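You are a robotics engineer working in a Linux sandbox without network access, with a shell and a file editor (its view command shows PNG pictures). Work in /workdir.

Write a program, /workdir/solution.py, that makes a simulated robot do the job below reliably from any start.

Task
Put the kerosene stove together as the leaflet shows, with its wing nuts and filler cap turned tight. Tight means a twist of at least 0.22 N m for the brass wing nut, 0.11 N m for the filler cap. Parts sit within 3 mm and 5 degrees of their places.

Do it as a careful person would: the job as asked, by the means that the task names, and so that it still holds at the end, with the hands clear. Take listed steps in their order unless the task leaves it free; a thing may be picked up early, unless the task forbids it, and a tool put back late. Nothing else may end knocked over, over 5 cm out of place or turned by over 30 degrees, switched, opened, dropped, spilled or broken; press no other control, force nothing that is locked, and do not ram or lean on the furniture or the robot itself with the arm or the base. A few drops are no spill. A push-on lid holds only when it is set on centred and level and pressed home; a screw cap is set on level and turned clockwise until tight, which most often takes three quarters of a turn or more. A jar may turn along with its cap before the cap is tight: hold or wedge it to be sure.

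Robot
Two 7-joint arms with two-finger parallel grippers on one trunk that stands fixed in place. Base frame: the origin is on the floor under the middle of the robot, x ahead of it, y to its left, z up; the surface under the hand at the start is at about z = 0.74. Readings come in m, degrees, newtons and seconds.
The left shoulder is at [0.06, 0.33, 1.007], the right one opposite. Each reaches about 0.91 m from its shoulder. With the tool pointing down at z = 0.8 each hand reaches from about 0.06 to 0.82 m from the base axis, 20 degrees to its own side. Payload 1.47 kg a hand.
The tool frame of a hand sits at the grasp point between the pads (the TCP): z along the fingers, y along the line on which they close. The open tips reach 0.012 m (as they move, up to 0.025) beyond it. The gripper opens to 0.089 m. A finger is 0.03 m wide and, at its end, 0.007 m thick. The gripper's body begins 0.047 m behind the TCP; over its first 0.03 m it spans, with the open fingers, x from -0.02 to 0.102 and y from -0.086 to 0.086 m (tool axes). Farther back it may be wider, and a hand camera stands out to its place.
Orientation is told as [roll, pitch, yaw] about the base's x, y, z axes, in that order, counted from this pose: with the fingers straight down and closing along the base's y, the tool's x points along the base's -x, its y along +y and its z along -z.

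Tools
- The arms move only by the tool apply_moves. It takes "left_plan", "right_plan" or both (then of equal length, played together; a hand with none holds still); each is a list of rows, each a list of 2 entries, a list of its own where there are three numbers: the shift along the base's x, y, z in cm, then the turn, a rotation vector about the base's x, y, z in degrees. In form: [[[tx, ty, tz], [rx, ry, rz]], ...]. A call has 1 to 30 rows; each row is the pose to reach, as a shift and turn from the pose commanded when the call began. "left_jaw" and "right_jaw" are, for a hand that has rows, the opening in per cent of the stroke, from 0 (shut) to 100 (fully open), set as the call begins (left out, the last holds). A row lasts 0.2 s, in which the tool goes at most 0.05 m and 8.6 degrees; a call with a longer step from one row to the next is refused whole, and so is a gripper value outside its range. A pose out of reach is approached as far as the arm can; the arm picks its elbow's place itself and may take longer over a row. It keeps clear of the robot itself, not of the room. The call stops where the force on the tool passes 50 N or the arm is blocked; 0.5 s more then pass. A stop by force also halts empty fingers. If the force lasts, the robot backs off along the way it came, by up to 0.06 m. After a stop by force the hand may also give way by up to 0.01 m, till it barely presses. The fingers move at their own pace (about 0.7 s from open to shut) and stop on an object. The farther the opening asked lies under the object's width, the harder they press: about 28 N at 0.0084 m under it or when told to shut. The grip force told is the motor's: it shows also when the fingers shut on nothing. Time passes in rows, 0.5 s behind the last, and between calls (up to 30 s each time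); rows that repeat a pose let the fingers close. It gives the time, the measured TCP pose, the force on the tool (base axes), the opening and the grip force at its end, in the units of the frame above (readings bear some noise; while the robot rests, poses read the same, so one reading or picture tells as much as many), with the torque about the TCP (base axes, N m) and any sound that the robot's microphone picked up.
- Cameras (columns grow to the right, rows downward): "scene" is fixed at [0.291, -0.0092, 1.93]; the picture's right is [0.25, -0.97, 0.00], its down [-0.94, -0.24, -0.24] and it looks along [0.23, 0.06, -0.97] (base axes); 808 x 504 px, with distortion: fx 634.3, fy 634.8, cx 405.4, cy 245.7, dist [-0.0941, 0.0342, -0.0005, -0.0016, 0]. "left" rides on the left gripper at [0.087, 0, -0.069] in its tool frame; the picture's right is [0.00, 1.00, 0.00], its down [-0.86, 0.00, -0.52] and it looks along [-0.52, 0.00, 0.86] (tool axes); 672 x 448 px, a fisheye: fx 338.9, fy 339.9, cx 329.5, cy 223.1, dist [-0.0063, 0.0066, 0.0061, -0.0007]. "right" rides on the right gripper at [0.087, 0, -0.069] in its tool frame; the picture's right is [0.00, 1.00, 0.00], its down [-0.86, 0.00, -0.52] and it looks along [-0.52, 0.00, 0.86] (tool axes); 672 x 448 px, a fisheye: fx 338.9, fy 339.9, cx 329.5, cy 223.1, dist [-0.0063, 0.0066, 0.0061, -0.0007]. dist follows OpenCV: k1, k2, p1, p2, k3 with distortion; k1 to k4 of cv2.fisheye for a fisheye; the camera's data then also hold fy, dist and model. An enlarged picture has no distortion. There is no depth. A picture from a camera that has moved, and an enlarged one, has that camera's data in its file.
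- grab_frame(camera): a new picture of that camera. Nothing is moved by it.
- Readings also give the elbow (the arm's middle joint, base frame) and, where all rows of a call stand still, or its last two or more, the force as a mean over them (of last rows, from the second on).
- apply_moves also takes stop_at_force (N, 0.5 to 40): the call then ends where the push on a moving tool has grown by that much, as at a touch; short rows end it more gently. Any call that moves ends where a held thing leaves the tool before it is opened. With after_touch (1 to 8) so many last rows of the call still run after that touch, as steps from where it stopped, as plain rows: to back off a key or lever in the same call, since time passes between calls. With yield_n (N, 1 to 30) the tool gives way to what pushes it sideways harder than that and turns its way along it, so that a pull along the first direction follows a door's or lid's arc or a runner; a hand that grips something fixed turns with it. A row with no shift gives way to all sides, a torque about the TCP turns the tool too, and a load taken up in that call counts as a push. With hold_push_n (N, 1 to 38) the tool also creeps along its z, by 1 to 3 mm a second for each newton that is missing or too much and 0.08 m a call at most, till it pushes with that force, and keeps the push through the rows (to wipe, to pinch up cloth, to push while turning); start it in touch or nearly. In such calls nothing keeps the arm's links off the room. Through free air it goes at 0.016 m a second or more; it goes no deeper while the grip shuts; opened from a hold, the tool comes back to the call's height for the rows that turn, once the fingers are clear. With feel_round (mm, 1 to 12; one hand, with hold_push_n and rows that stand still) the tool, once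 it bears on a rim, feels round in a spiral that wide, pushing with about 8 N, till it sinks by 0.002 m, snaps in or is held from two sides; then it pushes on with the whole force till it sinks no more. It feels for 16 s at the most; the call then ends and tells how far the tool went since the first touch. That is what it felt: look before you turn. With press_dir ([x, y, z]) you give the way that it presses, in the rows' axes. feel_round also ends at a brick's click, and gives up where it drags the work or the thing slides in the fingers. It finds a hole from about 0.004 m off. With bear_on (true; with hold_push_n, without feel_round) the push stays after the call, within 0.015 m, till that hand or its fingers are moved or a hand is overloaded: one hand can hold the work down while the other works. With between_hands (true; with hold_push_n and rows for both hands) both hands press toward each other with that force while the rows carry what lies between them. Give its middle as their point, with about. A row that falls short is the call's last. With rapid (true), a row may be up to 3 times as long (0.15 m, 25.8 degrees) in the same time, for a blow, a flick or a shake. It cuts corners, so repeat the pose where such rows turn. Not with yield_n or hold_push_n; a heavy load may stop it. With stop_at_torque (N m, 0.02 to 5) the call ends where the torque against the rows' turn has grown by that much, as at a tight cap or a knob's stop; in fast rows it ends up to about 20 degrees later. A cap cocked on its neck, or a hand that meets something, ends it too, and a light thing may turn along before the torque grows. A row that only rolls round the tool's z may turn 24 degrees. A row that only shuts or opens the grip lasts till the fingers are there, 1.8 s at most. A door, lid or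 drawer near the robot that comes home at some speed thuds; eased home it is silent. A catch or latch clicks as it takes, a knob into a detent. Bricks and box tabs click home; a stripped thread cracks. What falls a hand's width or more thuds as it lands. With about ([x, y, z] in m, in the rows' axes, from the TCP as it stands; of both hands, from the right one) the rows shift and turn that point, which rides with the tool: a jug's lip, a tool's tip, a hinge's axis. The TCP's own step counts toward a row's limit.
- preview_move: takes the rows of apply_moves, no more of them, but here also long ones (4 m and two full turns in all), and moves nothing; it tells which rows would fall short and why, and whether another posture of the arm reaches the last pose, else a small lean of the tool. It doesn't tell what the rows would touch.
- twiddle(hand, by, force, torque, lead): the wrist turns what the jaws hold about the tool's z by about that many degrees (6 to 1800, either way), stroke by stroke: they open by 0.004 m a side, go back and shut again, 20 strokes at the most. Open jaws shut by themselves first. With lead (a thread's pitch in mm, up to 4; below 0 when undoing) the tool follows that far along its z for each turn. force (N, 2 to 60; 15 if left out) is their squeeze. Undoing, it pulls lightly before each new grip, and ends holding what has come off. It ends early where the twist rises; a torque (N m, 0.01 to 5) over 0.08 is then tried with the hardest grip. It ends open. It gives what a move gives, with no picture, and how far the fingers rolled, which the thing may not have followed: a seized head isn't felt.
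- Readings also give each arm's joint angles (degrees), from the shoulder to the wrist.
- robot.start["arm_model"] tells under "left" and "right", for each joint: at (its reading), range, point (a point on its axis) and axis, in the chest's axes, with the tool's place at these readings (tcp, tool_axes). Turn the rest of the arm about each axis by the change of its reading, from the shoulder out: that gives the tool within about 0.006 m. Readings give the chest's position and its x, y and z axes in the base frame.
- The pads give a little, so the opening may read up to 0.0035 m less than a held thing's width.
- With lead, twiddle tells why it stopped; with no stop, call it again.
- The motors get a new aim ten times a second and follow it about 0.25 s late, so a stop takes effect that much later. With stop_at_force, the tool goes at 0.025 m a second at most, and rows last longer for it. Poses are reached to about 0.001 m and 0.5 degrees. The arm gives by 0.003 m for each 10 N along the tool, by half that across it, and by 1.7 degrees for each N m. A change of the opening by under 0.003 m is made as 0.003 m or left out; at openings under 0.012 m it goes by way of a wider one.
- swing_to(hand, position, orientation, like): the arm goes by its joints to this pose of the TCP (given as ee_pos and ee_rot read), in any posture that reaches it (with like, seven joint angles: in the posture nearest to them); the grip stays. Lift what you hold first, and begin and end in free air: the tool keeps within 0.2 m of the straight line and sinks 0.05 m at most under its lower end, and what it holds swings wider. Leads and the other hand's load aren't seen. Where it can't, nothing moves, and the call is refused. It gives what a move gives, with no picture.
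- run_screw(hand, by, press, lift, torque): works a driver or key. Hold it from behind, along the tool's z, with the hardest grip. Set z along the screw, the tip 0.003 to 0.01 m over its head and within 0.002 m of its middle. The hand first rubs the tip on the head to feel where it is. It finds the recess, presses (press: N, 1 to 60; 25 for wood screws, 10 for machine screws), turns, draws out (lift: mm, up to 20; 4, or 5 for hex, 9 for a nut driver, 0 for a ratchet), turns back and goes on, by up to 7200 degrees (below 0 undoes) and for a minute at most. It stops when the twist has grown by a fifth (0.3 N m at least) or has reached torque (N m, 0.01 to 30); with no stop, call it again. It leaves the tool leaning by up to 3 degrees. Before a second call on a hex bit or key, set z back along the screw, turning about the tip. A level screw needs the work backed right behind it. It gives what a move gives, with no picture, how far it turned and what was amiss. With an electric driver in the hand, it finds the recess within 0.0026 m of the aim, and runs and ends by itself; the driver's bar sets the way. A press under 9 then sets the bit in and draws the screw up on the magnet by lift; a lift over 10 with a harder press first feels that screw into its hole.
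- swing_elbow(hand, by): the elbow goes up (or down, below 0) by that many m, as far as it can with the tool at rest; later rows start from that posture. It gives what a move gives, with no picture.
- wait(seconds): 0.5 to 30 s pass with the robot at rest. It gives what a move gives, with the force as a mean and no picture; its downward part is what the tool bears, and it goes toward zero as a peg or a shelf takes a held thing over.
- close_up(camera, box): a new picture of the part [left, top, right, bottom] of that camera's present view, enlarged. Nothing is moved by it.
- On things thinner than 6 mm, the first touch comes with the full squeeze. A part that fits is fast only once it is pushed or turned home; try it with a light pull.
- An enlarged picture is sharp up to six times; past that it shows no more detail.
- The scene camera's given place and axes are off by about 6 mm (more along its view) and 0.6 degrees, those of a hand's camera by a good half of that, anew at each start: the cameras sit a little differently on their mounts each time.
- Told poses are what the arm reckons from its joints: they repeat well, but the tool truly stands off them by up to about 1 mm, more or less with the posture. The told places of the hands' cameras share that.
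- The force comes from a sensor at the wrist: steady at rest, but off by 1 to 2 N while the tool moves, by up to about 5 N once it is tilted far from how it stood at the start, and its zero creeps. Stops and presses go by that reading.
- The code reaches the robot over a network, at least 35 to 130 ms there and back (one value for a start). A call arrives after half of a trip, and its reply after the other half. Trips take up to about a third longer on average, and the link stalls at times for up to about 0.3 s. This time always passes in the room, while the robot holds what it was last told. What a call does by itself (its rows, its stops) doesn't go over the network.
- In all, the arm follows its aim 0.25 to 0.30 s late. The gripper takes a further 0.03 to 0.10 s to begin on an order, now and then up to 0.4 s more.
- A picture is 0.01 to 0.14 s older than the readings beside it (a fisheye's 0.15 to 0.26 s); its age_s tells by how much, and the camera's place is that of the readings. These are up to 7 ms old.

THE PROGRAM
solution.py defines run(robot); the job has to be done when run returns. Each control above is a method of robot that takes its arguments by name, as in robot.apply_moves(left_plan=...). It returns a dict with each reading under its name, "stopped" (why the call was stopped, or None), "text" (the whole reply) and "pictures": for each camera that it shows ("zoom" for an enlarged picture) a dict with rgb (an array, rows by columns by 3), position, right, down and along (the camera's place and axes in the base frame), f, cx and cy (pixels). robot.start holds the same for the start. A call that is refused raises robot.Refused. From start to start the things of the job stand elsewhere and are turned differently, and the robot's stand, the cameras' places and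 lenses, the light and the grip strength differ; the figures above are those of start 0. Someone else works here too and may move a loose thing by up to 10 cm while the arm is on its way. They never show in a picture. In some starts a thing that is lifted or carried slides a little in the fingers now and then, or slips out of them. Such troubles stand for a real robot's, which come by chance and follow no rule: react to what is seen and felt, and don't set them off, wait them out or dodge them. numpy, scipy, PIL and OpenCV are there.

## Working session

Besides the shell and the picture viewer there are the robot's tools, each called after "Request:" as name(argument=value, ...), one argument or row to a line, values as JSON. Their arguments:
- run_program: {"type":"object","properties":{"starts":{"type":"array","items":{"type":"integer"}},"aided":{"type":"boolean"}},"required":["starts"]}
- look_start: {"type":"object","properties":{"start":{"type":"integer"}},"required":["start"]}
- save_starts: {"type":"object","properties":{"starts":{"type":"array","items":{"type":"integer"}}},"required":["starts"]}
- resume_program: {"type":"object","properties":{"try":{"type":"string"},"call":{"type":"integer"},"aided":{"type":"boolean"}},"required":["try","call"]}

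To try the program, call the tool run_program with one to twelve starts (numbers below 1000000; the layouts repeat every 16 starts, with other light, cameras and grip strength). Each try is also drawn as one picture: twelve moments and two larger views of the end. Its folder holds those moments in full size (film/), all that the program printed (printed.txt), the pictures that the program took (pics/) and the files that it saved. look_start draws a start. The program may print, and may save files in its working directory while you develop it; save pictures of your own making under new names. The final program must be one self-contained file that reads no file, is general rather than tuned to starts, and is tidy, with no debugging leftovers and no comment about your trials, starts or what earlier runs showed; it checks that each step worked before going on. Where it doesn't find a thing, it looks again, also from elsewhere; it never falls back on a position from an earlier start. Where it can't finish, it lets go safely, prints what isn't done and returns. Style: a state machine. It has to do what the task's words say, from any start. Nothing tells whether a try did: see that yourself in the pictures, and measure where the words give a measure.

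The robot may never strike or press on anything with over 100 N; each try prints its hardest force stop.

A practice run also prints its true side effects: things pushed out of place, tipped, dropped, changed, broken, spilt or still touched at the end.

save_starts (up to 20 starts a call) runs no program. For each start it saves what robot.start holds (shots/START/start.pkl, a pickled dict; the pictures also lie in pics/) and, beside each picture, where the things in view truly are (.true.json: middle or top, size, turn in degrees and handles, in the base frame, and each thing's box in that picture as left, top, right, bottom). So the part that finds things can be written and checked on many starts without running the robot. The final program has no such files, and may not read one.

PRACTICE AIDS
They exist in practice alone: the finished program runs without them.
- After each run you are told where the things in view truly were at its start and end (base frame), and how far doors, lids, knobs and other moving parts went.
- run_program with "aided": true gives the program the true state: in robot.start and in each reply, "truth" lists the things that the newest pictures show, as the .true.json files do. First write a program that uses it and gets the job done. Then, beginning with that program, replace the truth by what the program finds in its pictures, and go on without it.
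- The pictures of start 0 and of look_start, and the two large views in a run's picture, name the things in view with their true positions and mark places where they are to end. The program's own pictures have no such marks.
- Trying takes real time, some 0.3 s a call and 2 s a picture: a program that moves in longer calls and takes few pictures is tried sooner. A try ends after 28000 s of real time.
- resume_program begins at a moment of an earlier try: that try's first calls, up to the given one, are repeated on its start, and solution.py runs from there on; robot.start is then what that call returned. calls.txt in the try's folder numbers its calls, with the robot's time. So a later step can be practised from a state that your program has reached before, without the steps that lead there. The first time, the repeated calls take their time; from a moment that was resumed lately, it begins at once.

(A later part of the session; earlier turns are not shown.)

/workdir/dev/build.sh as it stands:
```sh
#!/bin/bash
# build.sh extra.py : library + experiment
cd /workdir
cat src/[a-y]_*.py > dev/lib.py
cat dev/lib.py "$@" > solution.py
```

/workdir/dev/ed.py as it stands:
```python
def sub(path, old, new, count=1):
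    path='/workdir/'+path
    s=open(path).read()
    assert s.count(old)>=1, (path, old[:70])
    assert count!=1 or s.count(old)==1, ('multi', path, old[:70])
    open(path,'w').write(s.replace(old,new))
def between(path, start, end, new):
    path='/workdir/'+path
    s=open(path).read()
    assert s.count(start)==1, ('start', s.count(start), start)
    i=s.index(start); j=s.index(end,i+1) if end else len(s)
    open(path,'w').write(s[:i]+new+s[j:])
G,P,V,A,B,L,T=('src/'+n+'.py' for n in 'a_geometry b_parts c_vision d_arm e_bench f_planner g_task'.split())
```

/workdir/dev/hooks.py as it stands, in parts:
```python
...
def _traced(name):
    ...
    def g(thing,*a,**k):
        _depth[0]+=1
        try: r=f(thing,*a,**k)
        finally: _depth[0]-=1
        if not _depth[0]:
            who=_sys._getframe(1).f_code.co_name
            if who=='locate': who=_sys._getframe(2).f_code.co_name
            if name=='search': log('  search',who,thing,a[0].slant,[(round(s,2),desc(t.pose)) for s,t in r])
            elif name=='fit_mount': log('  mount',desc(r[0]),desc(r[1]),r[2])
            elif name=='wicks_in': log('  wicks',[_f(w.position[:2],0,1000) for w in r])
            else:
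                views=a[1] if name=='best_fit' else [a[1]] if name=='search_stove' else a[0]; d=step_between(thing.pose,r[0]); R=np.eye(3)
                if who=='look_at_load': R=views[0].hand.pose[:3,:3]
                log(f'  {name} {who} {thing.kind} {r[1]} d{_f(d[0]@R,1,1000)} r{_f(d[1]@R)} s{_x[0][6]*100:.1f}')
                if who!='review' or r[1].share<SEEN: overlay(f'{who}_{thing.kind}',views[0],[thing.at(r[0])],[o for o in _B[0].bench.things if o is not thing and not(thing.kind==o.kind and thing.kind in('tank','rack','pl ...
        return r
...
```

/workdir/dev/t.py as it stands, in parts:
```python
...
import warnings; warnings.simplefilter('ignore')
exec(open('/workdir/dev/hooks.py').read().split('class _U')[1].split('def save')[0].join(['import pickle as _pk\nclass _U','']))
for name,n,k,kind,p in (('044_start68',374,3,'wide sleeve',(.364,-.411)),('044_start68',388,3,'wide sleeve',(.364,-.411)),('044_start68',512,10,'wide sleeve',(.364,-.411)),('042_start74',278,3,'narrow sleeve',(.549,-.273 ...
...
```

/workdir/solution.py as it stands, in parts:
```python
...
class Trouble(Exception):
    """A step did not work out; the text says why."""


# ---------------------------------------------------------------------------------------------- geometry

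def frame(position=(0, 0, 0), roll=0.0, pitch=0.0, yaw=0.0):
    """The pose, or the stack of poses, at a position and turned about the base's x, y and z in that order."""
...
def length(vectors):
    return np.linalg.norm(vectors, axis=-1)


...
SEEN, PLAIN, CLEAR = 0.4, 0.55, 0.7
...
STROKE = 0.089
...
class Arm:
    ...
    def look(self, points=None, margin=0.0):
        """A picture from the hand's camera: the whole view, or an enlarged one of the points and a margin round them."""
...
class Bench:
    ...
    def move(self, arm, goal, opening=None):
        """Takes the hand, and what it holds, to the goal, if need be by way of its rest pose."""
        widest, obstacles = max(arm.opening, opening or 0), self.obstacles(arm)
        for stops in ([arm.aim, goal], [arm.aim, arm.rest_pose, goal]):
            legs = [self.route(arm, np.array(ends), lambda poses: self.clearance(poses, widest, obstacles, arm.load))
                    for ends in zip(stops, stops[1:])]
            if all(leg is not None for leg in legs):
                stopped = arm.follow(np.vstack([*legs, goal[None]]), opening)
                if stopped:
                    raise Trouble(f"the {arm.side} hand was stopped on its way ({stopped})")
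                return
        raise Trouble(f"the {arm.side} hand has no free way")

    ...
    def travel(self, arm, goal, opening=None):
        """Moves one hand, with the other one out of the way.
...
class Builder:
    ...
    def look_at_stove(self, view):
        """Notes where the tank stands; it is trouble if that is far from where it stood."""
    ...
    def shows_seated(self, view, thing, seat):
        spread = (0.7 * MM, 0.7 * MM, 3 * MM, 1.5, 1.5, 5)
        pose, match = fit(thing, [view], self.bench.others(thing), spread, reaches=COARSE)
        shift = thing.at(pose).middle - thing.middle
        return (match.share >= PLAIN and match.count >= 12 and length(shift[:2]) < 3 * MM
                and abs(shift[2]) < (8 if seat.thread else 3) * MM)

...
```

```bash
cd /workdir && cat src/f_planner.py
```

```text
# ---------------------------------------------------------------------------------------------- planning

POST_REACH = 0.66
LONGEST_DRAW = 0.06
STEEPEST = 62


def drawn(start, goal):
    """The poses of a thing that is drawn along the table; a plate that is to be propped goes with its edge raised."""
    raised = [propped(pose, bearing(goal[2]), 11 - lean(pose)) for pose in (start, goal) if lean(goal) > 4]
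    return np.vstack([straight(*leg, 5 * MM, 1.5) for leg in itertools.pairwise([start, *raised, goal])])


@dataclass
class Errand:
    """A part's way to its seat or to another place on the table."""
    thing: Thing
    arm: Arm
    grip: Grip
    goal: np.ndarray
    seat: Seat
    effort: float


class Planner:
    """Chooses what to move next, with which hand and by which grip."""

    def __init__(self, bench):
        self.bench, self.arms = bench, bench.arms
        self.failures = []
        self.rack_home = None

    def effort(self, arm, poses, opening, lift, obstacles, steepest=STEEPEST):
        """What speaks against each pose of the hand and the way straight up from it: infinite where it can't be."""
        leans = tilt(poses)
        room = np.minimum(arm.room(poses), arm.room(shifted(poses, z=lift))) * (leans < steepest)
        efforts = np.where(room > 0, np.maximum(0, 25 - room) / 10 + np.maximum(0, leans - 35) / 4, np.inf)
        gaps = np.where(room > 0, ROOMY, 0)
        for height in (0, 0.025, 0.05, 0.08, 0.11, 0.14, 0.17, 0.2):
            free = gaps > MM
            if free.any():
                gaps[free] = np.minimum(gaps[free], self.bench.clearance(shifted(poses[free], z=height), opening, obstacles))
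        return efforts + np.where(gaps > MM, np.maximum(0, 8 * MM - gaps) / (4 * MM), np.inf)

    def effort_in_sight(self, arm, poses, opening, lift, obstacles):
        """The effort, and more where the camera of the lifted hand can't see its fingertips or their place below."""
        lifted = shifted(poses, z=lift)
        tips = carry(np.array([poses, lifted]), np.array([(0, -6, 15), (0, 6, 15)]) * MM)
        eyes = np.broadcast_to((lifted @ CAMERA)[:, None, :3, 3], tips.shape)
        blind = hidden(tips.reshape(-1, 3), eyes.reshape(-1, 3), obstacles).reshape(tips.shape[:3]).mean((0, 2))
        return self.effort(arm, poses, opening, lift, obstacles) + 2.5 * blind

    def doubt(self, thing, arm, holds):
        """What speaks against each hold because the hand has failed on the thing before, the more so with one like it."""
        return sum(0.3 + 1.5 * (length(step_between(failed.grip.pose, holds)[1]) < 25)
                   for failed in self.failures if failed.thing is thing and failed.arm is arm)

    def errand(self, thing, goals=(), seat=ON_THE_TABLE, obstacles=None, grips=None):
        """The easiest way to pick a thing up and to put it at one of the goals, if there are any; or None."""
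        grips, turns = (grips, [0]) if grips else (lie_of(thing).grips, lie_of(thing).turns)
        if obstacles is None:
            obstacles = self.bench.others(thing, *self.bench.contents(thing))
        best = Errand(thing, None, None, None, seat, np.inf)
        for grip, arm in itertools.product(grips, self.arms):
            holds = frame(yaw=np.array(turns)) @ grip.pose
            if best.effort <= grip.cost or (len(goals) and tilt(goals[0] @ holds).min() > STEEPEST):
                continue
            efforts = (grip.cost + self.doubt(thing, arm, holds)
                       + self.effort_in_sight(arm, thing.pose @ holds, grip.opening, grip.lift, obstacles))
            known, options = {}, []
            for index in np.argsort(efforts):
                if efforts[index] >= min([best.effort] + [option.effort + 0.5 for option in options]):
                    break
                there = [0.0]
                if len(goals):
                    poses = shifted(goals @ holds[index], z=seat.rest)
                    keys = [tuple(np.round(pose, 4).flat) for pose in poses]
                    if any(key not in known for key in keys):
                        lift = seat.hover * MM - seat.rest
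                        known.update(zip(keys, self.effort_in_sight(arm, poses, grip.release, lift, obstacles)))
                    there = [known[key] for key in keys]
                goal = goals[np.argmin(there)] if len(goals) else None
                options.append(Errand(thing, arm, grip.turned(turns[index]), goal, seat, efforts[index] + min(there)))
            options = sorted((option for option in options if option.effort < best.effort), key=lambda option: option.effort)
            best = next((option for option in options[:2] if not len(goals) or self.has_paths(option, obstacles)), best)
        return best if best.arm else None

    def has_paths(self, errand, obstacles):
        arm, grip = errand.arm, errand.grip
        load = Load(errand.thing, inverse(grip.pose), grip)
        obstacles = obstacles + [other.hand(other.rest_pose, STROKE) for other in self.arms if other is not arm]
        above = shifted(errand.thing.pose @ grip.pose, z=grip.lift)
        there = shifted(errand.goal @ grip.pose, z=errand.seat.hover * MM)
        legs = [(arm.rest_pose, above, grip.opening, None)]
        if not grip.draws:
            legs.append((above, there, grip.width, load))
        return all(self.bench.route(arm, np.array(ends), lambda poses: self.bench.clearance(poses, opening, obstacles, held))
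                   is not None for *ends, opening, held in legs)

    def onward(self, thing, seat, obstacles=None):
        """The errand that takes a thing to the seat or, if it has fallen over, sets it on its foot; or None."""
        lie = lie_of(thing)
        obstacles = self.bench.others(thing) if obstacles is None else obstacles
        if lie.righted:
            goals = thing.spot @ frame((0, 0, 2 * MM), yaw=np.arange(0, 360, 30)) @ resting(thing.kind, lie.righted)
            roomy = all(other.distance(carry(goals[::3], thing.shape.skin)).min() > 4 * MM for other in obstacles)
            return self.errand(thing, goals, obstacles=obstacles) if roomy else None
        if lie.drop:
            seat = replace(seat, drop=lie.drop, inside=lie.drop + 3.5)
        return self.errand(thing, self.bench.tank.pose @ seat.pose(np.array(seat.yaws)), seat, obstacles)

    def next_errand(self, seat):
        """The errand that fills the seat, or one that has to come before it."""
        parts = sorted(self.bench.loose(seat.kind), key=lambda part: part.standing)
        first = seat.kind == "plate" and (self.clear_under_plate(seat) or self.prop(parts[0], seat))
        if first:
            return first
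        errands = filter(None, (self.onward(part, seat) for part in parts))
        errand = next(errands, None) if seat.kind == "wick" else min(errands, key=lambda e: e.effort, default=None)
        for part in parts:
            errand = errand or (self.errand(part) and self.relay(part, seat)) or self.uncover(part)
        if not errand:
            raise Trouble(f"no hand can bring the {seat.kind} to its place")
        return errand

    def spots(self, thing, kept_free=()):
        """Free places for the thing on the table, the best first: with room round them, and off the tank."""
        outlines = [footprint(other) for other in self.bench.others(thing, *self.bench.holders)]
        radius, here, rated = length(thing.at(laid_down(thing)).skin[:, :2]).max(), thing.spot[:3, 3], []
        for spot in itertools.product(span(0.2, 0.8, 0.0125), span(-0.55, 0.65, 0.0125), [TABLE]):
            overhang = radius + outside(self.bench.outline, spot)
            if overhang < 0.4 * radius and length(spot - here) > 0.015:
                room = min([outside(outline, spot) for outline in outlines]
                           + [outside(outline, spot) - 0.025 for outline in kept_free]) - radius
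                farthest = max(length(arm.shoulder[:2] - spot[:2]) for arm in self.arms)
                if room > 8 * MM:
                    room = min(room, length(spot - self.bench.tank.position) - 0.17 - radius, 0.06)
                    rated.append((0.15 * farthest + 2 * max(0, overhang) - room, spot))
        chosen = []
        for _, spot in sorted(rated):
            if all(length(other - spot) > 0.045 for other in chosen):
                chosen.append(np.array(spot))
        return chosen[:24]

    def relay(self, thing, seat=None, kept_free=(), helps=bool):
        """An errand that puts the thing where it helps, and is easy to pick up again and to take to the seat; or None."""
        obstacles = self.bench.others(thing)
        for spot in self.spots(thing, kept_free):
            goals = frame(spot, yaw=np.arange(0, 360, 30)) @ laid_down(thing)
            if not helps(thing.at(goals[0])) or not self.errand(thing, goals):
                continue
            moved = [thing.at(goal) for goal in (goals[:1] if thing.standing and not thing.shape.period else goals)]
            later = [self.onward(there, seat, obstacles) if seat else self.errand(there, obstacles=obstacles)
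                     for there in moved]
            efforts = np.resize([errand.effort if errand else np.inf for errand in later], len(goals))
            for tolerance in (0.5, 2, 5):
                usable = goals[efforts < efforts.min() + tolerance]
                errand = len(usable) and self.errand(thing, usable)
                if errand:
                    return errand
        return None

    def fetch_tank_near(self):
        """An errand toward having all three posts within reach of an upright hand, or None.

        The tank is drawn by its foremost stub, and may swing round behind it.
        """
        tank = self.bench.tank
        middle = tank.position[:2]
        posts, stubs = (np.array(list(spots)) @ tank.pose[:2, :2].T * MM for spots in (POSTS, HANDLES))

        def farthest(shift):
            return np.min([length(middle + posts + shift - arm.shoulder[:2]) for arm in self.arms], 0).max()

        if farthest(0) < POST_REACH + 0.01:
            return None
        outlines = {thing: footprint(thing) for thing in self.bench.others(tank, *self.bench.holders)}
        base, options = footprint(tank), []
        for shift in np.array(list(itertools.product(span(-0.2, 0.04, 0.01), span(-0.16, 0.16, 0.01)))):
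            if POST_REACH - 0.03 < farthest(shift) < POST_REACH and outside(self.bench.outline, middle + shift) < -0.055:
                lead = int(np.argmax(stubs @ shift))
                swing = (unit(stubs[lead]) - unit(shift)) * min(0.4 * length(shift), 0.06)
                end = hull(np.vstack([base + shift, base + shift + swing]))
                swept = hull(np.vstack([base, end]))
                blockers = [thing for thing, outline in outlines.items()
                            if gap(swept, outline) < 6 * MM or gap(end, outline) < min(0.03, gap(base, outline))]
                cost = length(shift) + length(swing) + sum(0.02 + 3 * thing.shape.reach for thing in blockers)
                options.append((cost, shift, lead, swept, blockers))
        for _, shift, lead, swept, blockers in sorted(options, key=lambda option: option[0])[:12]:
            if not blockers:
                goal = shifted(tank.pose, *shift / math.ceil(length(shift) / LONGEST_DRAW))
                grips = [replace(grip, cost=grip.cost + 3 - 3 * abs(dot((tank.pose @ grip.pose)[:2, 1], unit(shift))))
                         for grip in handle_grips(list(HANDLES)[lead])]
                errand = self.errand(tank, goal[None], obstacles=self.bench.others(tank), grips=grips)
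            else:
                errand = blockers[0].kind != "rack" and self.relay(blockers[0], kept_free=[swept])
            if errand:
                return errand
        return None

    def clear_under_plate(self, seat):
        """An errand that moves a nut or the pan ring from where the seated plate would bar the way to it, or None."""
        plate = Thing("plate", SHAPES["plate"], self.bench.tank.pose @ seat.pose())
        for part in self.bench.loose("nut") + self.bench.loose("pan ring"):
            now = self.errand(part)
            then = self.errand(part, obstacles=[plate, *self.bench.others(part, *self.bench.all("plate"))])
            if now and (not then or then.effort > now.effort + 1):
                errand = self.relay(part)
                if errand:
                    return errand
        return None

    def in_the_way(self, thing, goal):
        """What the thing would meet when drawn to the goal; it may come to lie on the rack."""
        skins = carry(drawn(thing.pose, goal)[::-3], thing.shape.skin)
        margins = {other: -4 * MM if other.kind == "rack" else other.distance(thing.skin, 7 * MM).min() - MM
                   for other in self.bench.others(thing, *self.bench.holders)}
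        return [other for other, margin in margins.items() if other.distance(skins, 0.01).min() < margin]

    def prop(self, plate, seat):
        """An errand toward having the plate's edge up on the rack, so that a finger gets under it; or None.

        Lying flat, the plate is held by the very fingertips alone, which is only tried once this way has failed.
        """
        if not lie_of(plate).on_table or sum(errand.thing is plate for errand in self.failures) % 5 >= 3:
            return None
        options = []
        for rack, heading in itertools.product(self.bench.all("rack"), range(0, 360, 6)):
            beyond = np.r_[polar(0.22, heading), 0] * (1, 0.6, 0)
            rest = np.clip(beyond, *rack.shape.bounds)
            spot, far = carry(rack.pose, rest + np.outer((0.099, 0.19), unit(beyond - rest)))
            edge = bearing(spot - far) - bearing(plate.pose[:3, 0])
            goal = propped(shifted(plate.pose, *(spot - plate.position)[:2]), edge, 7.7)
            if outside(self.bench.outline, far) < 0:
                options.append((self.in_the_way(plate, goal), length(spot - plate.position), edge, goal))
        for blockers, _, edge, goal in sorted(options, key=lambda option: (len(option[0]), option[1])):
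            movable = all(lie_of(blocker).grips for blocker in blockers)
            if movable and self.onward(plate.at(goal), seat, self.bench.others(plate, *blockers)):
                errand = (self.relay(blockers[0], kept_free=[footprint(plate, plate.at(goal))]) if blockers
                          else self.errand(plate, goal[None], grips=[grip.turned(edge) for grip in RIM_GRIPS]))
                if errand:
                    return errand
        return None

    def uncover(self, part):
        """An errand that moves one of the neighbours away which keep the hands from a part, or None."""
        outline, now = footprint(part), self.errand(part)
        neighbours = sorted(self.bench.others(part, self.bench.tank, *self.bench.holders),
                            key=lambda thing: gap(footprint(thing), outline))[:3]

        def easier(*obstacles):
            then = self.errand(part, obstacles=list(obstacles))
            return then and (not now or then.effort < now.effort - 1)

        for blockers in (*itertools.permutations(neighbours, 1), *itertools.permutations(neighbours, 2)):
            rest = self.bench.others(part, *blockers, *sum(map(self.bench.contents, blockers), []))
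            first, helps = blockers[0], functools.partial(easier, *rest)
            if helps() and not helps(first):
                errand = self.nudge(first, part, helps) if first.kind == "rack" else self.relay(first, helps=helps)
                if errand:
                    return errand
        return None

    def nudge(self, rack, part, helps):
        """An errand that slides the rack a little from its own place, so that the part beside it can be picked up."""
        if self.rack_home is None:
            self.rack_home = rack.pose
        options = []
        for x, y, yaw in itertools.product((0, -20, 20, -35, 35), (0, -12, 12, -24, 24, -36, 36), (0, -10, 10)):
            moved = rack.at(self.rack_home @ frame((x * MM, y * MM, 0), yaw=yaw))
            on_table = outside(self.bench.outline, moved.position) < -8 * MM
            room = min(gap(footprint(moved), footprint(part)), 0.04)
            if math.hypot(x, y) < 41 and on_table and room > gap(footprint(rack), footprint(part)) + 5 * MM:
                options.append((0.3 * MM * (math.hypot(x, y) + abs(yaw)) - room, moved))
        for _, moved in sorted(options, key=lambda option: option[0]):
            if not self.in_the_way(rack, moved.pose) and helps(moved):
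                errand = self.errand(rack, moved.pose[None], grips=RACK_GRIPS)
                if errand:
                    return errand
        return None

    def set_down(self, arm):
        """An errand that puts what the hand holds on a free place of the table, or None."""
        thing, obstacles = arm.load.thing, self.bench.others(arm.load.thing)
        for spot in self.spots(thing):
            goals = frame(spot, yaw=np.array(ANY_TURN)) @ laid_down(thing)
            efforts = self.effort(arm, goals @ inverse(arm.load.pose), arm.load.grip.release, arm.load.grip.lift, obstacles)
            if efforts.min() < np.inf:
                return Errand(thing, arm, arm.load.grip, goals[np.argmin(efforts)], ON_THE_TABLE, efforts.min())
        return None

    def turning_room(self, thing, point, thread):
        """The hand that can turn farthest with its TCP at the point, with the highest and the lowest free yaw."""
        arcs = []
        for arm in self.arms:
            yaws = bearing(point - arm.shoulder) + 180 + np.arange(-145, 146, 5)
            efforts = self.effort(arm, tool_pose(point, yaw=yaws), thread.wide * MM, 0.02, self.bench.others(thing))
            for free, run in itertools.groupby(zip(yaws, efforts), lambda entry: entry[1] < 4):
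                run = np.array(list(run))
                if free:
                    arcs.append((min(np.ptp(run[:, 0]), 250) - 10 * run[:, 1].mean(), arm, run[-1, 0], run[0, 0]))
        _, arm, high, low = max(arcs, key=lambda arc: arc[0], default=(0, None, 0, 0))
        if high - low < (195 if thread.winged else 30):
            raise Trouble(f"no hand has room to turn the {thing.kind}")
        excess = max(0, high - low - 220) / 2
        return arm, high - excess, low + excess
```

```bash
cd /workdir && sed -n 1,290p src/g_task.py
```

```text
# ----------------------------------------------------------------------------------------------- the job

WORKSPACE = ((0.16, -0.62), (0.92, 0.74))
STATIONS = (((20, 0.42, 20), (15, 0.62, 35), (-25, 0.62, 35), (-45, 0.44, 20), (-10, 0.40, 15)),
            ((35, 0.36, 5), (30, 0.60, 25), (-5, 0.68, 30), (-42, 0.62, 25), (-30, 0.34, 5)))
PARTS = {"tank": 1, "plate": 1, "pan ring": 1, "chimney": 1, "wide sleeve": 1, "narrow sleeve": 1, "spreader": 1,
         "rack": 1, "cap": 1, "dipstick": 1, "nut": 3, "wick": 6}
PECKS = [(0, 0)] + [polar(radius * MM, heading + side) for radius, headings in
                    ((1.7, (0, 60, 120)), (3, (30, 150, 90)), (4.5, (0,))) for heading in headings for side in (0, 180)]
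PATIENCE = 8


class State(Enum):
    SURVEY = "survey"
    SEEK = "seek"
    PLAN = "plan"
    FETCH = "fetch"
    PICK = "pick"
    SLIDE = "slide"
    AIM = "aim"
    INSERT = "insert"
    RELEASE = "release"
    CHECK = "check"
    TIGHTEN = "tighten"
    RECOVER = "recover"
    FINISH = "finish"
    END = "end"


class Builder:
    """The state machine. Each state is a method that gives the next state or raises Trouble."""

    def __init__(self, robot):
        self.link = Link(robot)
        self.arms = [Arm(self.link, side) for side in ("left", "right")]
        self.bench = Bench(self.arms)
        self.planner = Planner(self.bench)
        self.seats = list(LEAFLET)
        self.surveyed = False
        self.placed = None
        self.errand = None
        self.lost = None
        self.scans = 0
        self.setbacks = 0
        self.rounds = 0
        self.misses = 0

    def run(self, state=State.SURVEY):
        while state is not State.END:
            try:
                state = getattr(self, state.value)()
            except Trouble as trouble:
                print(f"Setback: {trouble}.")
                self.setbacks += 1
                if state in (State.FETCH, State.PICK, State.AIM, State.INSERT):
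                    self.planner.failures.append(self.errand)
                state = State.RECOVER if self.setbacks < PATIENCE + 3 else State.FINISH

    # Looking

    def survey(self):
        """Looks over the table with both hands, sets their cameras right on the tank and finds the parts."""
        for arm in self.arms[::-1]:
            arm.rise(max(0.0, 1.12 - arm.aim[2, 3]))
        for arm in sorted(self.arms, key=lambda arm: -arm.outward * arm.aim[1, 3]):
            arm.swing(arm.rest_pose)
        views = self.scan()
        found = search("tank", *LOOKS["tank"], sum(views.values(), []), [], WORKSPACE)
        if not found:
            raise Trouble("the tank isn't to be seen")
        self.bench.things = [found[0][1]]
        for arm in self.arms[::-1]:
            self.calibrate(arm, views[arm])
        self.discover(sum(views.values(), []), WORKSPACE)
        self.bench.stake_out(footprint(*self.bench.things))
        self.surveyed = True
        return State.SEEK

    def scan(self):
        """Each hand's views of the whole table, from other places than the time before."""
        views, stations = {arm: [] for arm in self.arms}, STATIONS[self.scans % len(STATIONS)]
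        self.scans += 1
        for arm in self.arms:
            for heading, radius, pitch in stations:
                self.bench.travel(arm, arm.round_shoulder(heading, radius, 1.10, pitch), STROKE)
                views[arm].append(arm.look())
            if arm.white is None:
                arm.white = table_colour(views[arm])
            for view in views[arm]:
                view.white = arm.white
        return views

    def calibrate(self, arm, views):
        """Finds how the hand's camera sits on its mount from views of the tank from several sides."""
        tank = self.bench.tank
        poses, leans = self.bench.viewpoints(arm, tank.middle, np.array([0.26, 0.32]) + 0.03 * (self.setbacks % 2))
        poses = poses[(leans < 52) & (poses[:, 2, 3] > HEADROOM)]
        close = []
        if len(poses):
            turns = Rotation.from_matrix(poses[:, :3, :3])
            spins = arm.joints(poses)[0][:, 6]
            chosen = [int(np.argmin(spins))]
            for _ in range(3):
                chosen.append(int(np.argmax(np.min([(turns * turns[index].inv()).magnitude() for index in chosen], 0))))
            for index in sorted(set(chosen), key=lambda index: spins[index]):
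                self.bench.travel(arm, poses[index])
                close.append(arm.look(tank.edges))
        pose, mount, match = fit_mount(tank, close + clearest(views, tank.middle + (0, 0, 0.01), []), [], arm.mount)
        if match.share < max(SEEN, CLEAR - 0.05 - 0.1 * self.setbacks):
            raise Trouble(f"the {arm.side} camera doesn't show the tank clearly")
        tank.pose, arm.mount = pose, mount
        for view in views:
            view.pose = view.told @ mount

    def missing(self, kind):
        return PARTS[kind] - len(self.bench.all(kind))

    def discover(self, views, window):
        """Adds the missing parts that the views show within the window; in doubt a close look decides.

        Once the work is under way, a part may also have fallen over.
        """
        for kind in filter(self.missing, PARTS):
            found = [entry for looks in LOOKS[kind] if self.surveyed or looks.slant == LIES[kind][0].slant
                     for entry in search(kind, looks, views, self.bench.things, window, self.missing(kind))]
            for score, thing in sorted(found, key=lambda entry: -entry[0])[:self.missing(kind) + 3]:
                astray = outside(self.bench.outline, thing.position) > (0.15 if self.surveyed else 0.3)
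                if self.missing(kind) and not astray and (score >= SURE and not self.surveyed or self.confirm(thing)):
                    self.bench.things.append(thing)

    def confirm(self, thing):
        """Whether close looks show the thing about where it seems to be; notes how it lies there."""
        views = self.look_round(thing.middle, (0.2, 0.26, 0.34), thing.skin, 2)
        thing.pose = find_lie(thing, views, self.bench.things)[0]
        matches = [fit_on_table(thing, [view], self.bench.things)[1] for view in views]
        poorest = min((match.share for match in matches if match.shown >= 15), default=0)
        return poorest >= PLAIN and not overlaps(thing, self.bench.things)

    def take_stock(self, rack):
        """Looks at the rack from near by, and notes the wicks in it."""
        for wick in self.bench.contents(rack):
            self.bench.forget(wick)
        views = self.look_round(rack.position, points=np.vstack([rack.edges, rack.edges + (0, 0, 0.04)]))
        rack.pose = find_near(rack, views, self.bench.others(rack))[0]
        for wick in wicks_in(rack, views, self.bench.things)[:self.missing("wick")]:
            self.bench.things.append(wick)
            self.bench.holders[wick] = rack
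        self.discover(views, around(rack.position, 0.17))

    def seek(self):
        """Looks for missing parts: in the rack, round the place where one was lost, then over the whole table."""
        for rack in self.bench.all("rack") if self.missing("wick") else []:
            self.take_stock(rack)
        if self.lost and self.missing(self.lost.kind):
            place = self.lost.spot[:3, 3]
            self.discover(self.look_round(place), around(place, 0.2))
            if self.missing(self.lost.kind) and self.confirm(self.lost):
                self.bench.things.append(self.lost)
        self.lost = None
        if any(map(self.missing, PARTS)):
            outline = self.bench.outline
            self.discover(sum(self.scan().values(), []), (outline.min(0) - 0.15, outline.max(0) + 0.15))
        return State.PLAN

    def look_round(self, point, distances=(0.32, 0.4), points=None, count=3):
        """Views of a place from different sides, enlarged to the points if any are given."""
        views = []
        for arm, pose in self.outlooks(point, distances)[:count]:
            self.bench.travel(arm, pose, STROKE)
            views.append(arm.look(points, 0.015))
        return views

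    def outlooks(self, point, distances=(0.32, 0.4)):
        """Three poses of the nearer hand that show the point from above and from different sides."""
        arm = min(self.arms, key=lambda arm: length(arm.shoulder - point))
        poses, leans = self.bench.viewpoints(arm, point, distances)
        blockers = [thing for thing in self.bench.things if thing.distance(point[None])[0] > MM]
        leans = leans + 30 * hidden(point, (poses @ CAMERA)[:, :3, 3], blockers)
        poses = poses[leans < max(35, leans.min(initial=90) + 10)]
        eyes, chosen = (poses @ CAMERA)[:, :3, 3], []
        for _ in range(min(3, len(poses))):
            apart = np.min([length(eyes - eyes[index]) for index in chosen] or [-length(eyes - point)], 0)
            chosen.append(int(np.argmax(apart)))
        return [(arm, poses[index]) for index in chosen]

    def locate(self, thing, view):
        """Where the view shows a thing, which may have been moved with all that is on it; or None."""
        parts = self.bench.contents(thing)
        whole, others = thing.joined(parts), self.bench.others(thing, *parts)
        pose, match = fit(whole, [view], others, reaches=COARSE)
        if match.share < SEEN and thing.kind == "tank":
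            pose, match = search_stove(whole, [thing, *parts], view, others)
        if match.share >= SEEN:
            return pose
        if match.shown < 20:
            return None
        looks = min(LOOKS[thing.kind], key=lambda looks: abs(looks.slant - lean(thing.pose)))
        for score, found in search(thing.kind, looks, [view], others, around(thing.position, 0.13)):
            if score >= SURE:
                turn = bearing(found.pose[:3, 0]) - bearing(thing.pose[:3, 0])
                return found.pose @ frame(yaw=wrap(turn, thing.shape.period or 360) - turn)
        return None

    def review(self, view, point):
        """Checks the things round the point against the view; tells whether one of them stands elsewhere."""
        moved = False
        for thing in self.bench.others(*self.bench.holders):
            if length(thing.position[:2] - point[:2]) < 0.12 + thing.shape.radius and view.inside(view.project(thing.middle)):
                pose = self.locate(thing, view)
                if pose is not None and length(thing.at(pose).middle - thing.middle) > 6 * MM:
                    print(f"The {thing.kind} stands elsewhere now.")
                    self.bench.put(thing, pose)
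                    moved = True
        return moved

    def lose(self, thing):
        self.lost = thing
        self.bench.forget(thing)

    # Moving parts

    def plan(self):
        self.rounds += 1
        if not self.seats or self.setbacks >= PATIENCE or self.rounds > 5 * PATIENCE:
            return State.FINISH
        if not self.placed and not self.bench.loose(self.seats[0].kind):
            print(f"Looking again for the {self.seats[0].kind}.")
            self.setbacks += 1
            return State.SEEK
        first = self.planner.fetch_tank_near()
        if self.placed and not first:
            return State.TIGHTEN
        self.errand = first or self.planner.next_errand(self.seats[0])
        if self.errand.seat is not ON_THE_TABLE:
            self.errand.goal = inverse(self.bench.tank.pose) @ self.errand.goal
        self.misses = 0
        return State.FETCH

    @property
    def target(self):
        """Where the errand's part is to go; a seat goes along with the tank."""
        return self.errand.goal if self.errand.seat is ON_THE_TABLE else self.bench.tank.pose @ self.errand.goal

    def fetch(self):
        """Takes the hand over the part and looks where it really is."""
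        thing, arm, grip = self.errand.thing, self.errand.arm, self.errand.grip
        self.bench.travel(arm, shifted(thing.pose @ grip.pose, z=grip.lift), grip.opening)
        if self.review(arm.look(), thing.position):
            return State.PLAN
        pose, match = find_near(thing, [arm.look(thing.skin)], self.bench.others(thing))
        if match.share < SEEN:
            self.lose(thing)
            raise Trouble(f"the {thing.kind} isn't where it was")
        shift, turn = step_between(thing.pose, pose)
        self.bench.put(thing, pose)
        return State.PICK if length(shift) < 6 * MM and length(turn) < 12 else State.PLAN

    def pick(self):
        thing, arm, grip = self.errand.thing, self.errand.arm, self.errand.grip
        goal = thing.pose @ grip.pose
        before = goal @ frame((0, 0, -grip.thrust))
        arm.line_up(shifted(before, z=grip.lift))
        arm.touch(before, shifted(goal, z=-grip.sink))
        if arm.aim[2, 3] > goal[2, 3] + 2.5 * MM:
            raise Trouble(f"the hand met something on its way down to the {thing.kind}")
        arm.set_jaws(0)
        if abs(arm.opening - grip.width) > min(LOOSE, grip.tolerance * (1 + self.setbacks)):
            raise Trouble(f"the fingers didn't close on the {thing.kind} as they should")
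        held = inverse(arm.pose) @ thing.pose
        held[1, 3] = inverse(grip.pose)[1, 3]
        arm.load = Load(thing, held, grip, held)
        if grip.draws:
            return State.SLIDE
        stopped = arm.follow([shifted(arm.aim, z=grip.lift * share) for share in (0.05, 0.15, 0.3, 0.5, 0.75, 1, 1)])
        if not arm.holding:
            arm.load = None
            self.lose(thing)
        if stopped or not arm.load:
            raise Trouble(f"the {thing.kind} didn't come up with the hand")
        self.bench.holders.pop(thing, None)
        return State.AIM

    def slide(self):
        """Draws a thing along the table, and looks how it has swung about the fingers."""
        thing, arm = self.errand.thing, self.errand.arm
        load, arm.load = arm.load, None
        stopped = arm.follow(drawn(arm.aim @ load.pose, self.target) @ inverse(load.pose), stop_at_force=25)
        self.bench.put(thing, shifted(self.target, *(arm.pose @ load.pose - self.target)[:2, 3]))
```

```bash
cd /workdir && sed -n 290,560p src/g_task.py
```

```text
        self.bench.put(thing, shifted(self.target, *(arm.pose @ load.pose - self.target)[:2, 3]))
        pads = frame((arm.pose @ frame((0, 0, 11 * MM)))[:3, 3])
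        arm.set_jaws(load.grip.opening)
        arm.rise(load.grip.lift)
        view, others = arm.look(), self.bench.others(thing, *self.bench.contents(thing))
        pose, match = find_near(best_place(thing, [view], others, span(-45, 45, 0.5), about=pads), [view], others)
        pose = pose if match.share >= SEEN else self.locate(thing, view)
        if pose is not None:
            self.bench.put(thing, pose)
        if stopped:
            raise Trouble(f"the {thing.kind} wouldn't slide ({stopped})")
        return State.PLAN

    def aim(self):
        """Carries the part over its place, and looks how it sits in the fingers and where the tank stands."""
        thing, arm, seat = self.errand.thing, self.errand.arm, self.errand.seat
        clear = max(seat.hover, 236 - seat.level) if seat is not ON_THE_TABLE else seat.hover
        heights = np.linspace(clear, seat.hover, 8) * MM
        above = [shifted(self.target @ inverse(arm.load.pose), z=height) for height in heights]
        self.bench.travel(arm, next((pose for pose in above if arm.room(pose) > 2), above[-1]))
        thing.pose = arm.pose @ arm.load.pose
        if seat is not ON_THE_TABLE:
            self.look_at_stove(arm.look())
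            self.bench.move(arm, shifted(self.target @ inverse(arm.load.pose), z=seat.hover * MM))
        thing.pose = arm.pose @ arm.load.pose
        mouth = thing.at(shifted(self.target, z=seat.entry * MM))
        view = arm.look(np.vstack([thing.skin, mouth.skin]))
        self.look_at_load(arm, view)
        if seat is not ON_THE_TABLE:
            self.look_at_guide(seat, view)
        return State.INSERT

    def look_at_load(self, arm, view):
        """Notes how the part sits in the fingers: as it was taken unless the view shows that it has slid."""
        thing, others = arm.load.thing, self.bench.others(arm.load.thing)
        thing.pose = arm.pose @ arm.load.taken
        pads = arm.pose @ frame((0, 0, fingertip(arm.opening) - 6 * MM))
        pose, match = fit(thing, [view], others, (0.7 * MM, 0.5 * MM, 0.5 * MM, 1.5, 1.5, 1), pads)
        shift, turn = step_between(thing.pose, pose)
        if match.share < CLEAR + 0.1 or length(shift) > 2.5 * MM or length(turn) > 3:
            starts = [pads @ frame((x * MM, 0, z * MM), pitch=pitch) @ inverse(pads) @ thing.pose
                      for x, z in ((0, 0), (0, 5), (-4, 0), (4, 0)) for pitch in (0, -8, 8, -16, 16)]
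            slid, better = best_fit(thing, starts, [view], others, (2 * MM, 0.5 * MM, 3 * MM, 2, 8, 2), pads, COARSE)
            if better.share > match.share + 0.15 and view.apart(thing, thing.at(slid)) > MM:
                pose, match = slid, better
        if match.share < SEEN or not arm.holding:
            raise Trouble(f"the {thing.kind} isn't to be seen in the fingers")
        thing.pose, arm.load.pose = pose, inverse(arm.pose) @ pose

    def look_at_stove(self, view):
        """Notes where the tank stands; it is trouble if that is far from where it stood."""
        tank = self.bench.tank
        pose = self.locate(tank, view)
        if pose is None:
            raise Trouble("the tank isn't to be seen")
        shift, turn = step_between(tank.pose, pose)
        self.bench.put(tank, pose)
        if length(shift) > 15 * MM or length(turn) > 8:
            raise Trouble("the tank was moved")

    def look_at_guide(self, seat, view):
        """Notes more exactly where the stove stands, by that part of it which guides the next one."""
        tank, guide = self.bench.tank, self.bench.all(seat.guide)[0]
        pose, match = fit(guide, [view], self.bench.others(guide), (2 * MM, 2 * MM, 0.1 * MM, 0.03, 0.03, 0.1))
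        if match.share >= SEEN:
            self.bench.put(tank, shifted(tank.pose, *pose[:2, 3] - guide.position[:2]))

    def insert(self):
        """Lowers the part by feel; where it lands on a rim, tries again a little to the side."""
        thing, arm, seat = self.errand.thing, self.errand.arm, self.errand.seat
        home = self.target @ inverse(arm.load.pose)
        if self.planner.effort(arm, shifted(home, z=seat.rest + 5 * MM)[None], arm.opening, 0, [], 75)[0] == np.inf:
            raise Trouble(f"the {thing.kind} sits so askew that the hand can't set it right")
        end = -3 if seat.drop is None else seat.drop
        for peck in PECKS @ frame(yaw=-arm.yaw)[:2, :2]:
            arm.line_up(shifted(home, *peck, (seat.entry + 6) * MM))
            touched = (arm.touch(shifted(home, *peck, max(end + 1, seat.entry - 6) * MM), step=2 * MM)
                       or arm.touch(shifted(home, *peck, end * MM)))
            if not arm.holding:
                raise Trouble(f"the {thing.kind} slipped out of the fingers")
            if not touched or arm.pose[2, 3] - home[2, 3] < seat.inside * MM:
                return State.RELEASE
            arm.go(shifted(arm.aim, z=home[2, 3] + (seat.entry + 6) * MM - arm.aim[2, 3]), step=0.015)
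        raise Trouble(f"the {thing.kind} doesn't go into its place")

    def release(self):
        thing, arm, seat = self.errand.thing, self.errand.arm, self.errand.seat
        arm.set_jaws(arm.load.grip.release)
        arm.load = None
        thing.pose = shifted(self.target, z=seat.thread.slack * MM if seat.thread else 0)
        arm.rise(min(0.06, seat.hover * MM - seat.rest))
        if seat is not ON_THE_TABLE:
            self.bench.holders[thing] = self.bench.tank
            return State.CHECK
        if abs(lean(thing.pose) - lie_of(thing).slant) < 3:
            return State.PLAN
        self.lose(thing)
        return State.SEEK

    def check(self):
        """Looks whether the part sits in its place, from other sides too if the first view leaves a doubt."""
        thing, arm, seat = self.errand.thing, self.errand.arm, self.errand.seat
        view = arm.look(thing.skin)
        self.look_at_guide(seat, view)
        seated = self.shows_seated(view, thing, seat)
        for arm, pose in [] if seated else self.outlooks(thing.top, (0.22, 0.28, 0.34)):
            if not seated:
                self.bench.travel(arm, pose, STROKE)
                self.look_at_stove(arm.look())
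                seated = self.shows_seated(arm.look(thing.skin), thing, seat)
        if not seated:
            self.lose(thing)
            raise Trouble(f"the {thing.kind} doesn't sit in its place")
        if seat.thread:
            self.placed = thing
        else:
            self.tick_off()
        return State.PLAN

    def shows_seated(self, view, thing, seat):
        spread = (0.7 * MM, 0.7 * MM, 3 * MM, 1.5, 1.5, 5)
        pose, match = fit(thing, [view], self.bench.others(thing), spread, reaches=COARSE)
        shift = thing.at(pose).middle - thing.middle
        return (match.share >= PLAIN and match.count >= 12 and length(shift[:2]) < 3 * MM
                and abs(shift[2]) < (8 if seat.thread else 3) * MM)

    def tick_off(self):
        print(f"Done: {self.seats.pop(0).kind}.")
        self.placed, self.setbacks, self.rounds = None, 0, 0

    # Screwing

    def tighten(self):
        """Screws the cap or a nut down stroke by stroke until the wrist feels that it is tight."""
        thing, seat = self.placed, self.seats[0]
        thread, home = seat.thread, TABLE + seat.level * MM
        tips = thread.tips * MM + fingertip(8 * MM if thread.winged else 2 * thing.shape.radius)

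        def tool(yaw, rise=0.0):
            return tool_pose(thing.position + (0, 0, tips + rise), yaw=yaw)

        def first_yaw():
            return high - (high - bearing(thing.pose[:3, 0])) % 180 if thread.winged else high

        arm, high, low = self.planner.turning_room(thing, tool(0, 2 * MM)[:3, 3], thread)
        sightings = []
        for yaw in (max(low, high - 180), high):
            self.bench.travel(arm, tool(yaw, 0.025), thread.wide * MM)
            sightings.append(self.look_at_screw(arm, thing, seat))
        thing.pose = frame((*np.mean(sightings, 0)[:2, 3], thing.position[2]), yaw=bearing(sightings[-1][:3, 0]))
        clearing = 2.5 * MM if thread.winged else 0
        self.bench.move(arm, tool(first_yaw(), 0.025))
        if arm.touch(tool(first_yaw(), clearing)):
            raise Trouble(f"the hand met something on its way down to the {thing.kind}")
        left, highest = 360 * (thing.position[2] - home) / (thread.pitch * MM), home + (thread.slack + 2) * MM
        zero = arm.reading("wrist_torque")[2]
        for stroke in itertools.count():
            start = first_yaw()
            arm.set_jaws(thread.shut * MM)
            if thread.winged and (stroke % 4 == 0 or left < 360):
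                arm.touch(tool(start, -6 * MM))
                highest = np.clip(arm.pose[2, 3] - tips + 0.7 * MM, home - MM, highest)
                thing.pose = shifted(thing.pose, z=highest - thing.position[2])
            tight, angle = self.screw_in(arm, tool(start, 0 if thread.winged else -0.5 * MM), min(start - low, 190),
                                         left - 360, zero, thread.torque)
            arm.set_jaws(thread.wide * MM)
            sunk = min(thread.pitch * MM * angle / 360, max(0.0, thing.position[2] - home))
            thing.pose = frame(thing.position - (0, 0, sunk), yaw=start - angle + 9)
            left -= max(angle, 30)
            if tight or left < -1080:
                break
            if arm.roll(tool(start - angle, clearing), start - angle - first_yaw(), 22):
                raise Trouble(f"the hand was stopped while turning back over the {thing.kind}")
        arm.rise(0.04)
        if not tight:
            raise Trouble(f"the {thing.kind} turns without getting tight")
        if thing.position[2] > home + 3 * MM:
            raise Trouble(f"the {thing.kind} jams before it is down")
        self.tick_off()
        return State.PLAN

    def look_at_screw(self, arm, thing, seat):
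        """Where one view shows the cap or nut; the camera's errors cancel in two views from opposite sides."""
        if self.setbacks:
            self.look_at_stove(arm.look())
        view = arm.look(thing.skin, 0.02)
        self.look_at_guide(seat, view)
        poses = thing.pose @ frame(yaw=np.arange(0, thing.shape.period or 1, 15))
        spread = (1.5 * MM, 1.5 * MM, (0.5 + 2 * bool(self.setbacks)) * MM, 0.5, 0.5, 10)
        pose, match = best_fit(thing, poses, [view], self.bench.others(thing), spread)
        return pose if match.share >= SEEN else thing.pose

    @staticmethod
    def screw_in(arm, start, limit, free, zero, torque):
        """Turns clockwise up to the limit: fast through the free angle, then slowly, and in steps once the twist grows.

        Gives whether the twist got to the torque or stayed near it for long, and the angle turned.
        """
        angle, wary, firm = 0.0, 0, 0
        while angle < limit - 1:
            if wary:
                step, pace, options = 1.6, 2, {}
            elif angle < free - 10:
                step, pace, options = min(limit, free) - angle, 22, {"stop_at_torque": 0.15}
            else:
                step, pace, options = min(limit - angle, 56), 2, {"stop_at_torque": 0.12}
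            stopped = arm.roll(start @ frame(yaw=angle), step, pace, **options)
            if length(arm.reading("ft_force")) > 25:
                raise Trouble("the hand is blocked while turning")
            angle += max(1, wrap(tool_angles(start)[2] - angle - step / 2 - arm.yaw) + step / 2) if stopped else step
            felt = arm.reading("wrist_torque")[2] - zero
            firm += felt > 0.7 * torque
            if felt >= torque or firm > 16:
                return True, angle
            wary = 6 if felt > 0.08 or (stopped and options) else max(0, wary - 1)
        return False, angle

    # Getting out of trouble

    def recover(self):
        """Takes the hands away from the work, and tries the errand again or puts the part down."""
        for arm in self.arms:
            if arm.load and not arm.holding:
                arm.load.thing.pose = arm.pose @ arm.load.pose
                self.lose(arm.load.thing)
                arm.load = None
            if not arm.load and not arm.is_at(arm.rest_pose):
                arm.set_jaws(min(STROKE, arm.opening + 10 * MM))
            if arm.aim[2, 3] < HEADROOM + 0.1:
                arm.rise(0.06)
        if not self.surveyed:
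            return State.SURVEY
        arm = next((arm for arm in self.arms if arm.load), None)
        if not arm:
            return State.SEEK if self.lost else State.PLAN
        self.misses += 1
        if self.setbacks >= PATIENCE or (self.misses >= 2 and arm.load.thing.kind != "wick"):
            self.errand = self.planner.set_down(arm) or self.errand
        return State.AIM

    def finish(self):
        """Puts down whatever is still held, takes the hands clear and tells what isn't done."""
        for step in (self.take_aside, self.let_go, self.bench.park):
            for arm in self.arms:
                try:
                    step(arm)
                except Trouble as trouble:
                    print(f"Setback: {trouble}.")
        left = ", ".join(seat.kind for seat in self.seats)
        print(f"Not done: {left}." if left else "The stove is put together.")
        return State.END

    def take_aside(self, arm):
        errand = arm.load and self.planner.set_down(arm)
        if errand:
            self.bench.travel(arm, shifted(errand.goal @ inverse(arm.load.pose), z=errand.grip.lift))

    @staticmethod
    def let_go(arm):
        load, arm.load = arm.load, None
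        if load:
            arm.touch(shifted(arm.aim, z=TABLE - arm.aim[2, 3]))
            arm.set_jaws(load.grip.release)
            arm.rise(load.grip.lift)


def run(robot):
    Builder(robot).run()
```

```bash
cd /workdir && PYTHONPATH=dev python - <<'EOF'
from ed import *
sub(G,'''    """A step did not work out; the text says why."""
''','''    """A step did not work out; the text says why."""


class NoWay(Trouble):
    """A hand can't get to where it is to go, and hasn't moved."""
''')
sub(B,'''raise Trouble(f"the {arm.side} hand has no free way")''','''raise NoWay(f"the {arm.side} hand has no free way")''')
sub(T,'''        views = []
        for arm, pose in self.outlooks(point, distances)[:count]:
            self.bench.travel(arm, pose, STROKE)
            views.append(arm.look(points, 0.015))
        return views

    def outlooks(self, point, distances=(0.32, 0.4)):
        """Three poses of the nearer hand that show the point from above and from different sides."""
''','''        return [arm.look(points, 0.015) for arm in itertools.islice(self.outlooks(point, distances), count)]

    def outlooks(self, point, distances):
        """Takes the nearer hand to one pose after another that shows the point from above; gives the hand at each."""
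''')
sub(T,'''        for _ in range(min(3, len(poses))):
            apart = np.min([length(eyes - eyes[index]) for index in chosen] or [-length(eyes - point)], 0)
            chosen.append(int(np.argmax(apart)))
        return [(arm, poses[index]) for index in chosen]
''','''        for _ in range(min(4, len(poses))):
            apart = np.min([length(eyes - eyes[index]) for index in chosen] or [-length(eyes - point)], 0)
            chosen.append(int(np.argmax(apart)))
            try:
                self.bench.travel(arm, poses[chosen[-1]], STROKE)
            except NoWay:
                continue
            yield arm
''')
sub(T,'''        for arm, pose in [] if seated else self.outlooks(thing.top, (0.22, 0.28, 0.34)):
            if not seated:
                self.bench.travel(arm, pose, STROKE)
                self.look_at_stove(arm.look())
                seated = self.shows_seated(arm.look(thing.skin), thing, seat)
''','''        for arm in [] if seated else self.outlooks(thing.top, (0.22, 0.28, 0.34)):
            self.look_at_stove(arm.look())
            seated = self.shows_seated(arm.look(thing.skin), thing, seat)
            if seated:
                break
''')
sub('dev/hooks.py',"if who!='review' or r[1].share<SEEN: overlay","if views and (who!='review' or r[1].share<SEEN): overlay")
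EOF
dev/build.sh dev/hooks.py && python -c "import ast;ast.parse(open('solution.py').read())" && df -h /workdir | tail -1 && du -sh runs
```

```text
/dev/vda        252G  4.8G   77G   6% /
3.3G	runs
```

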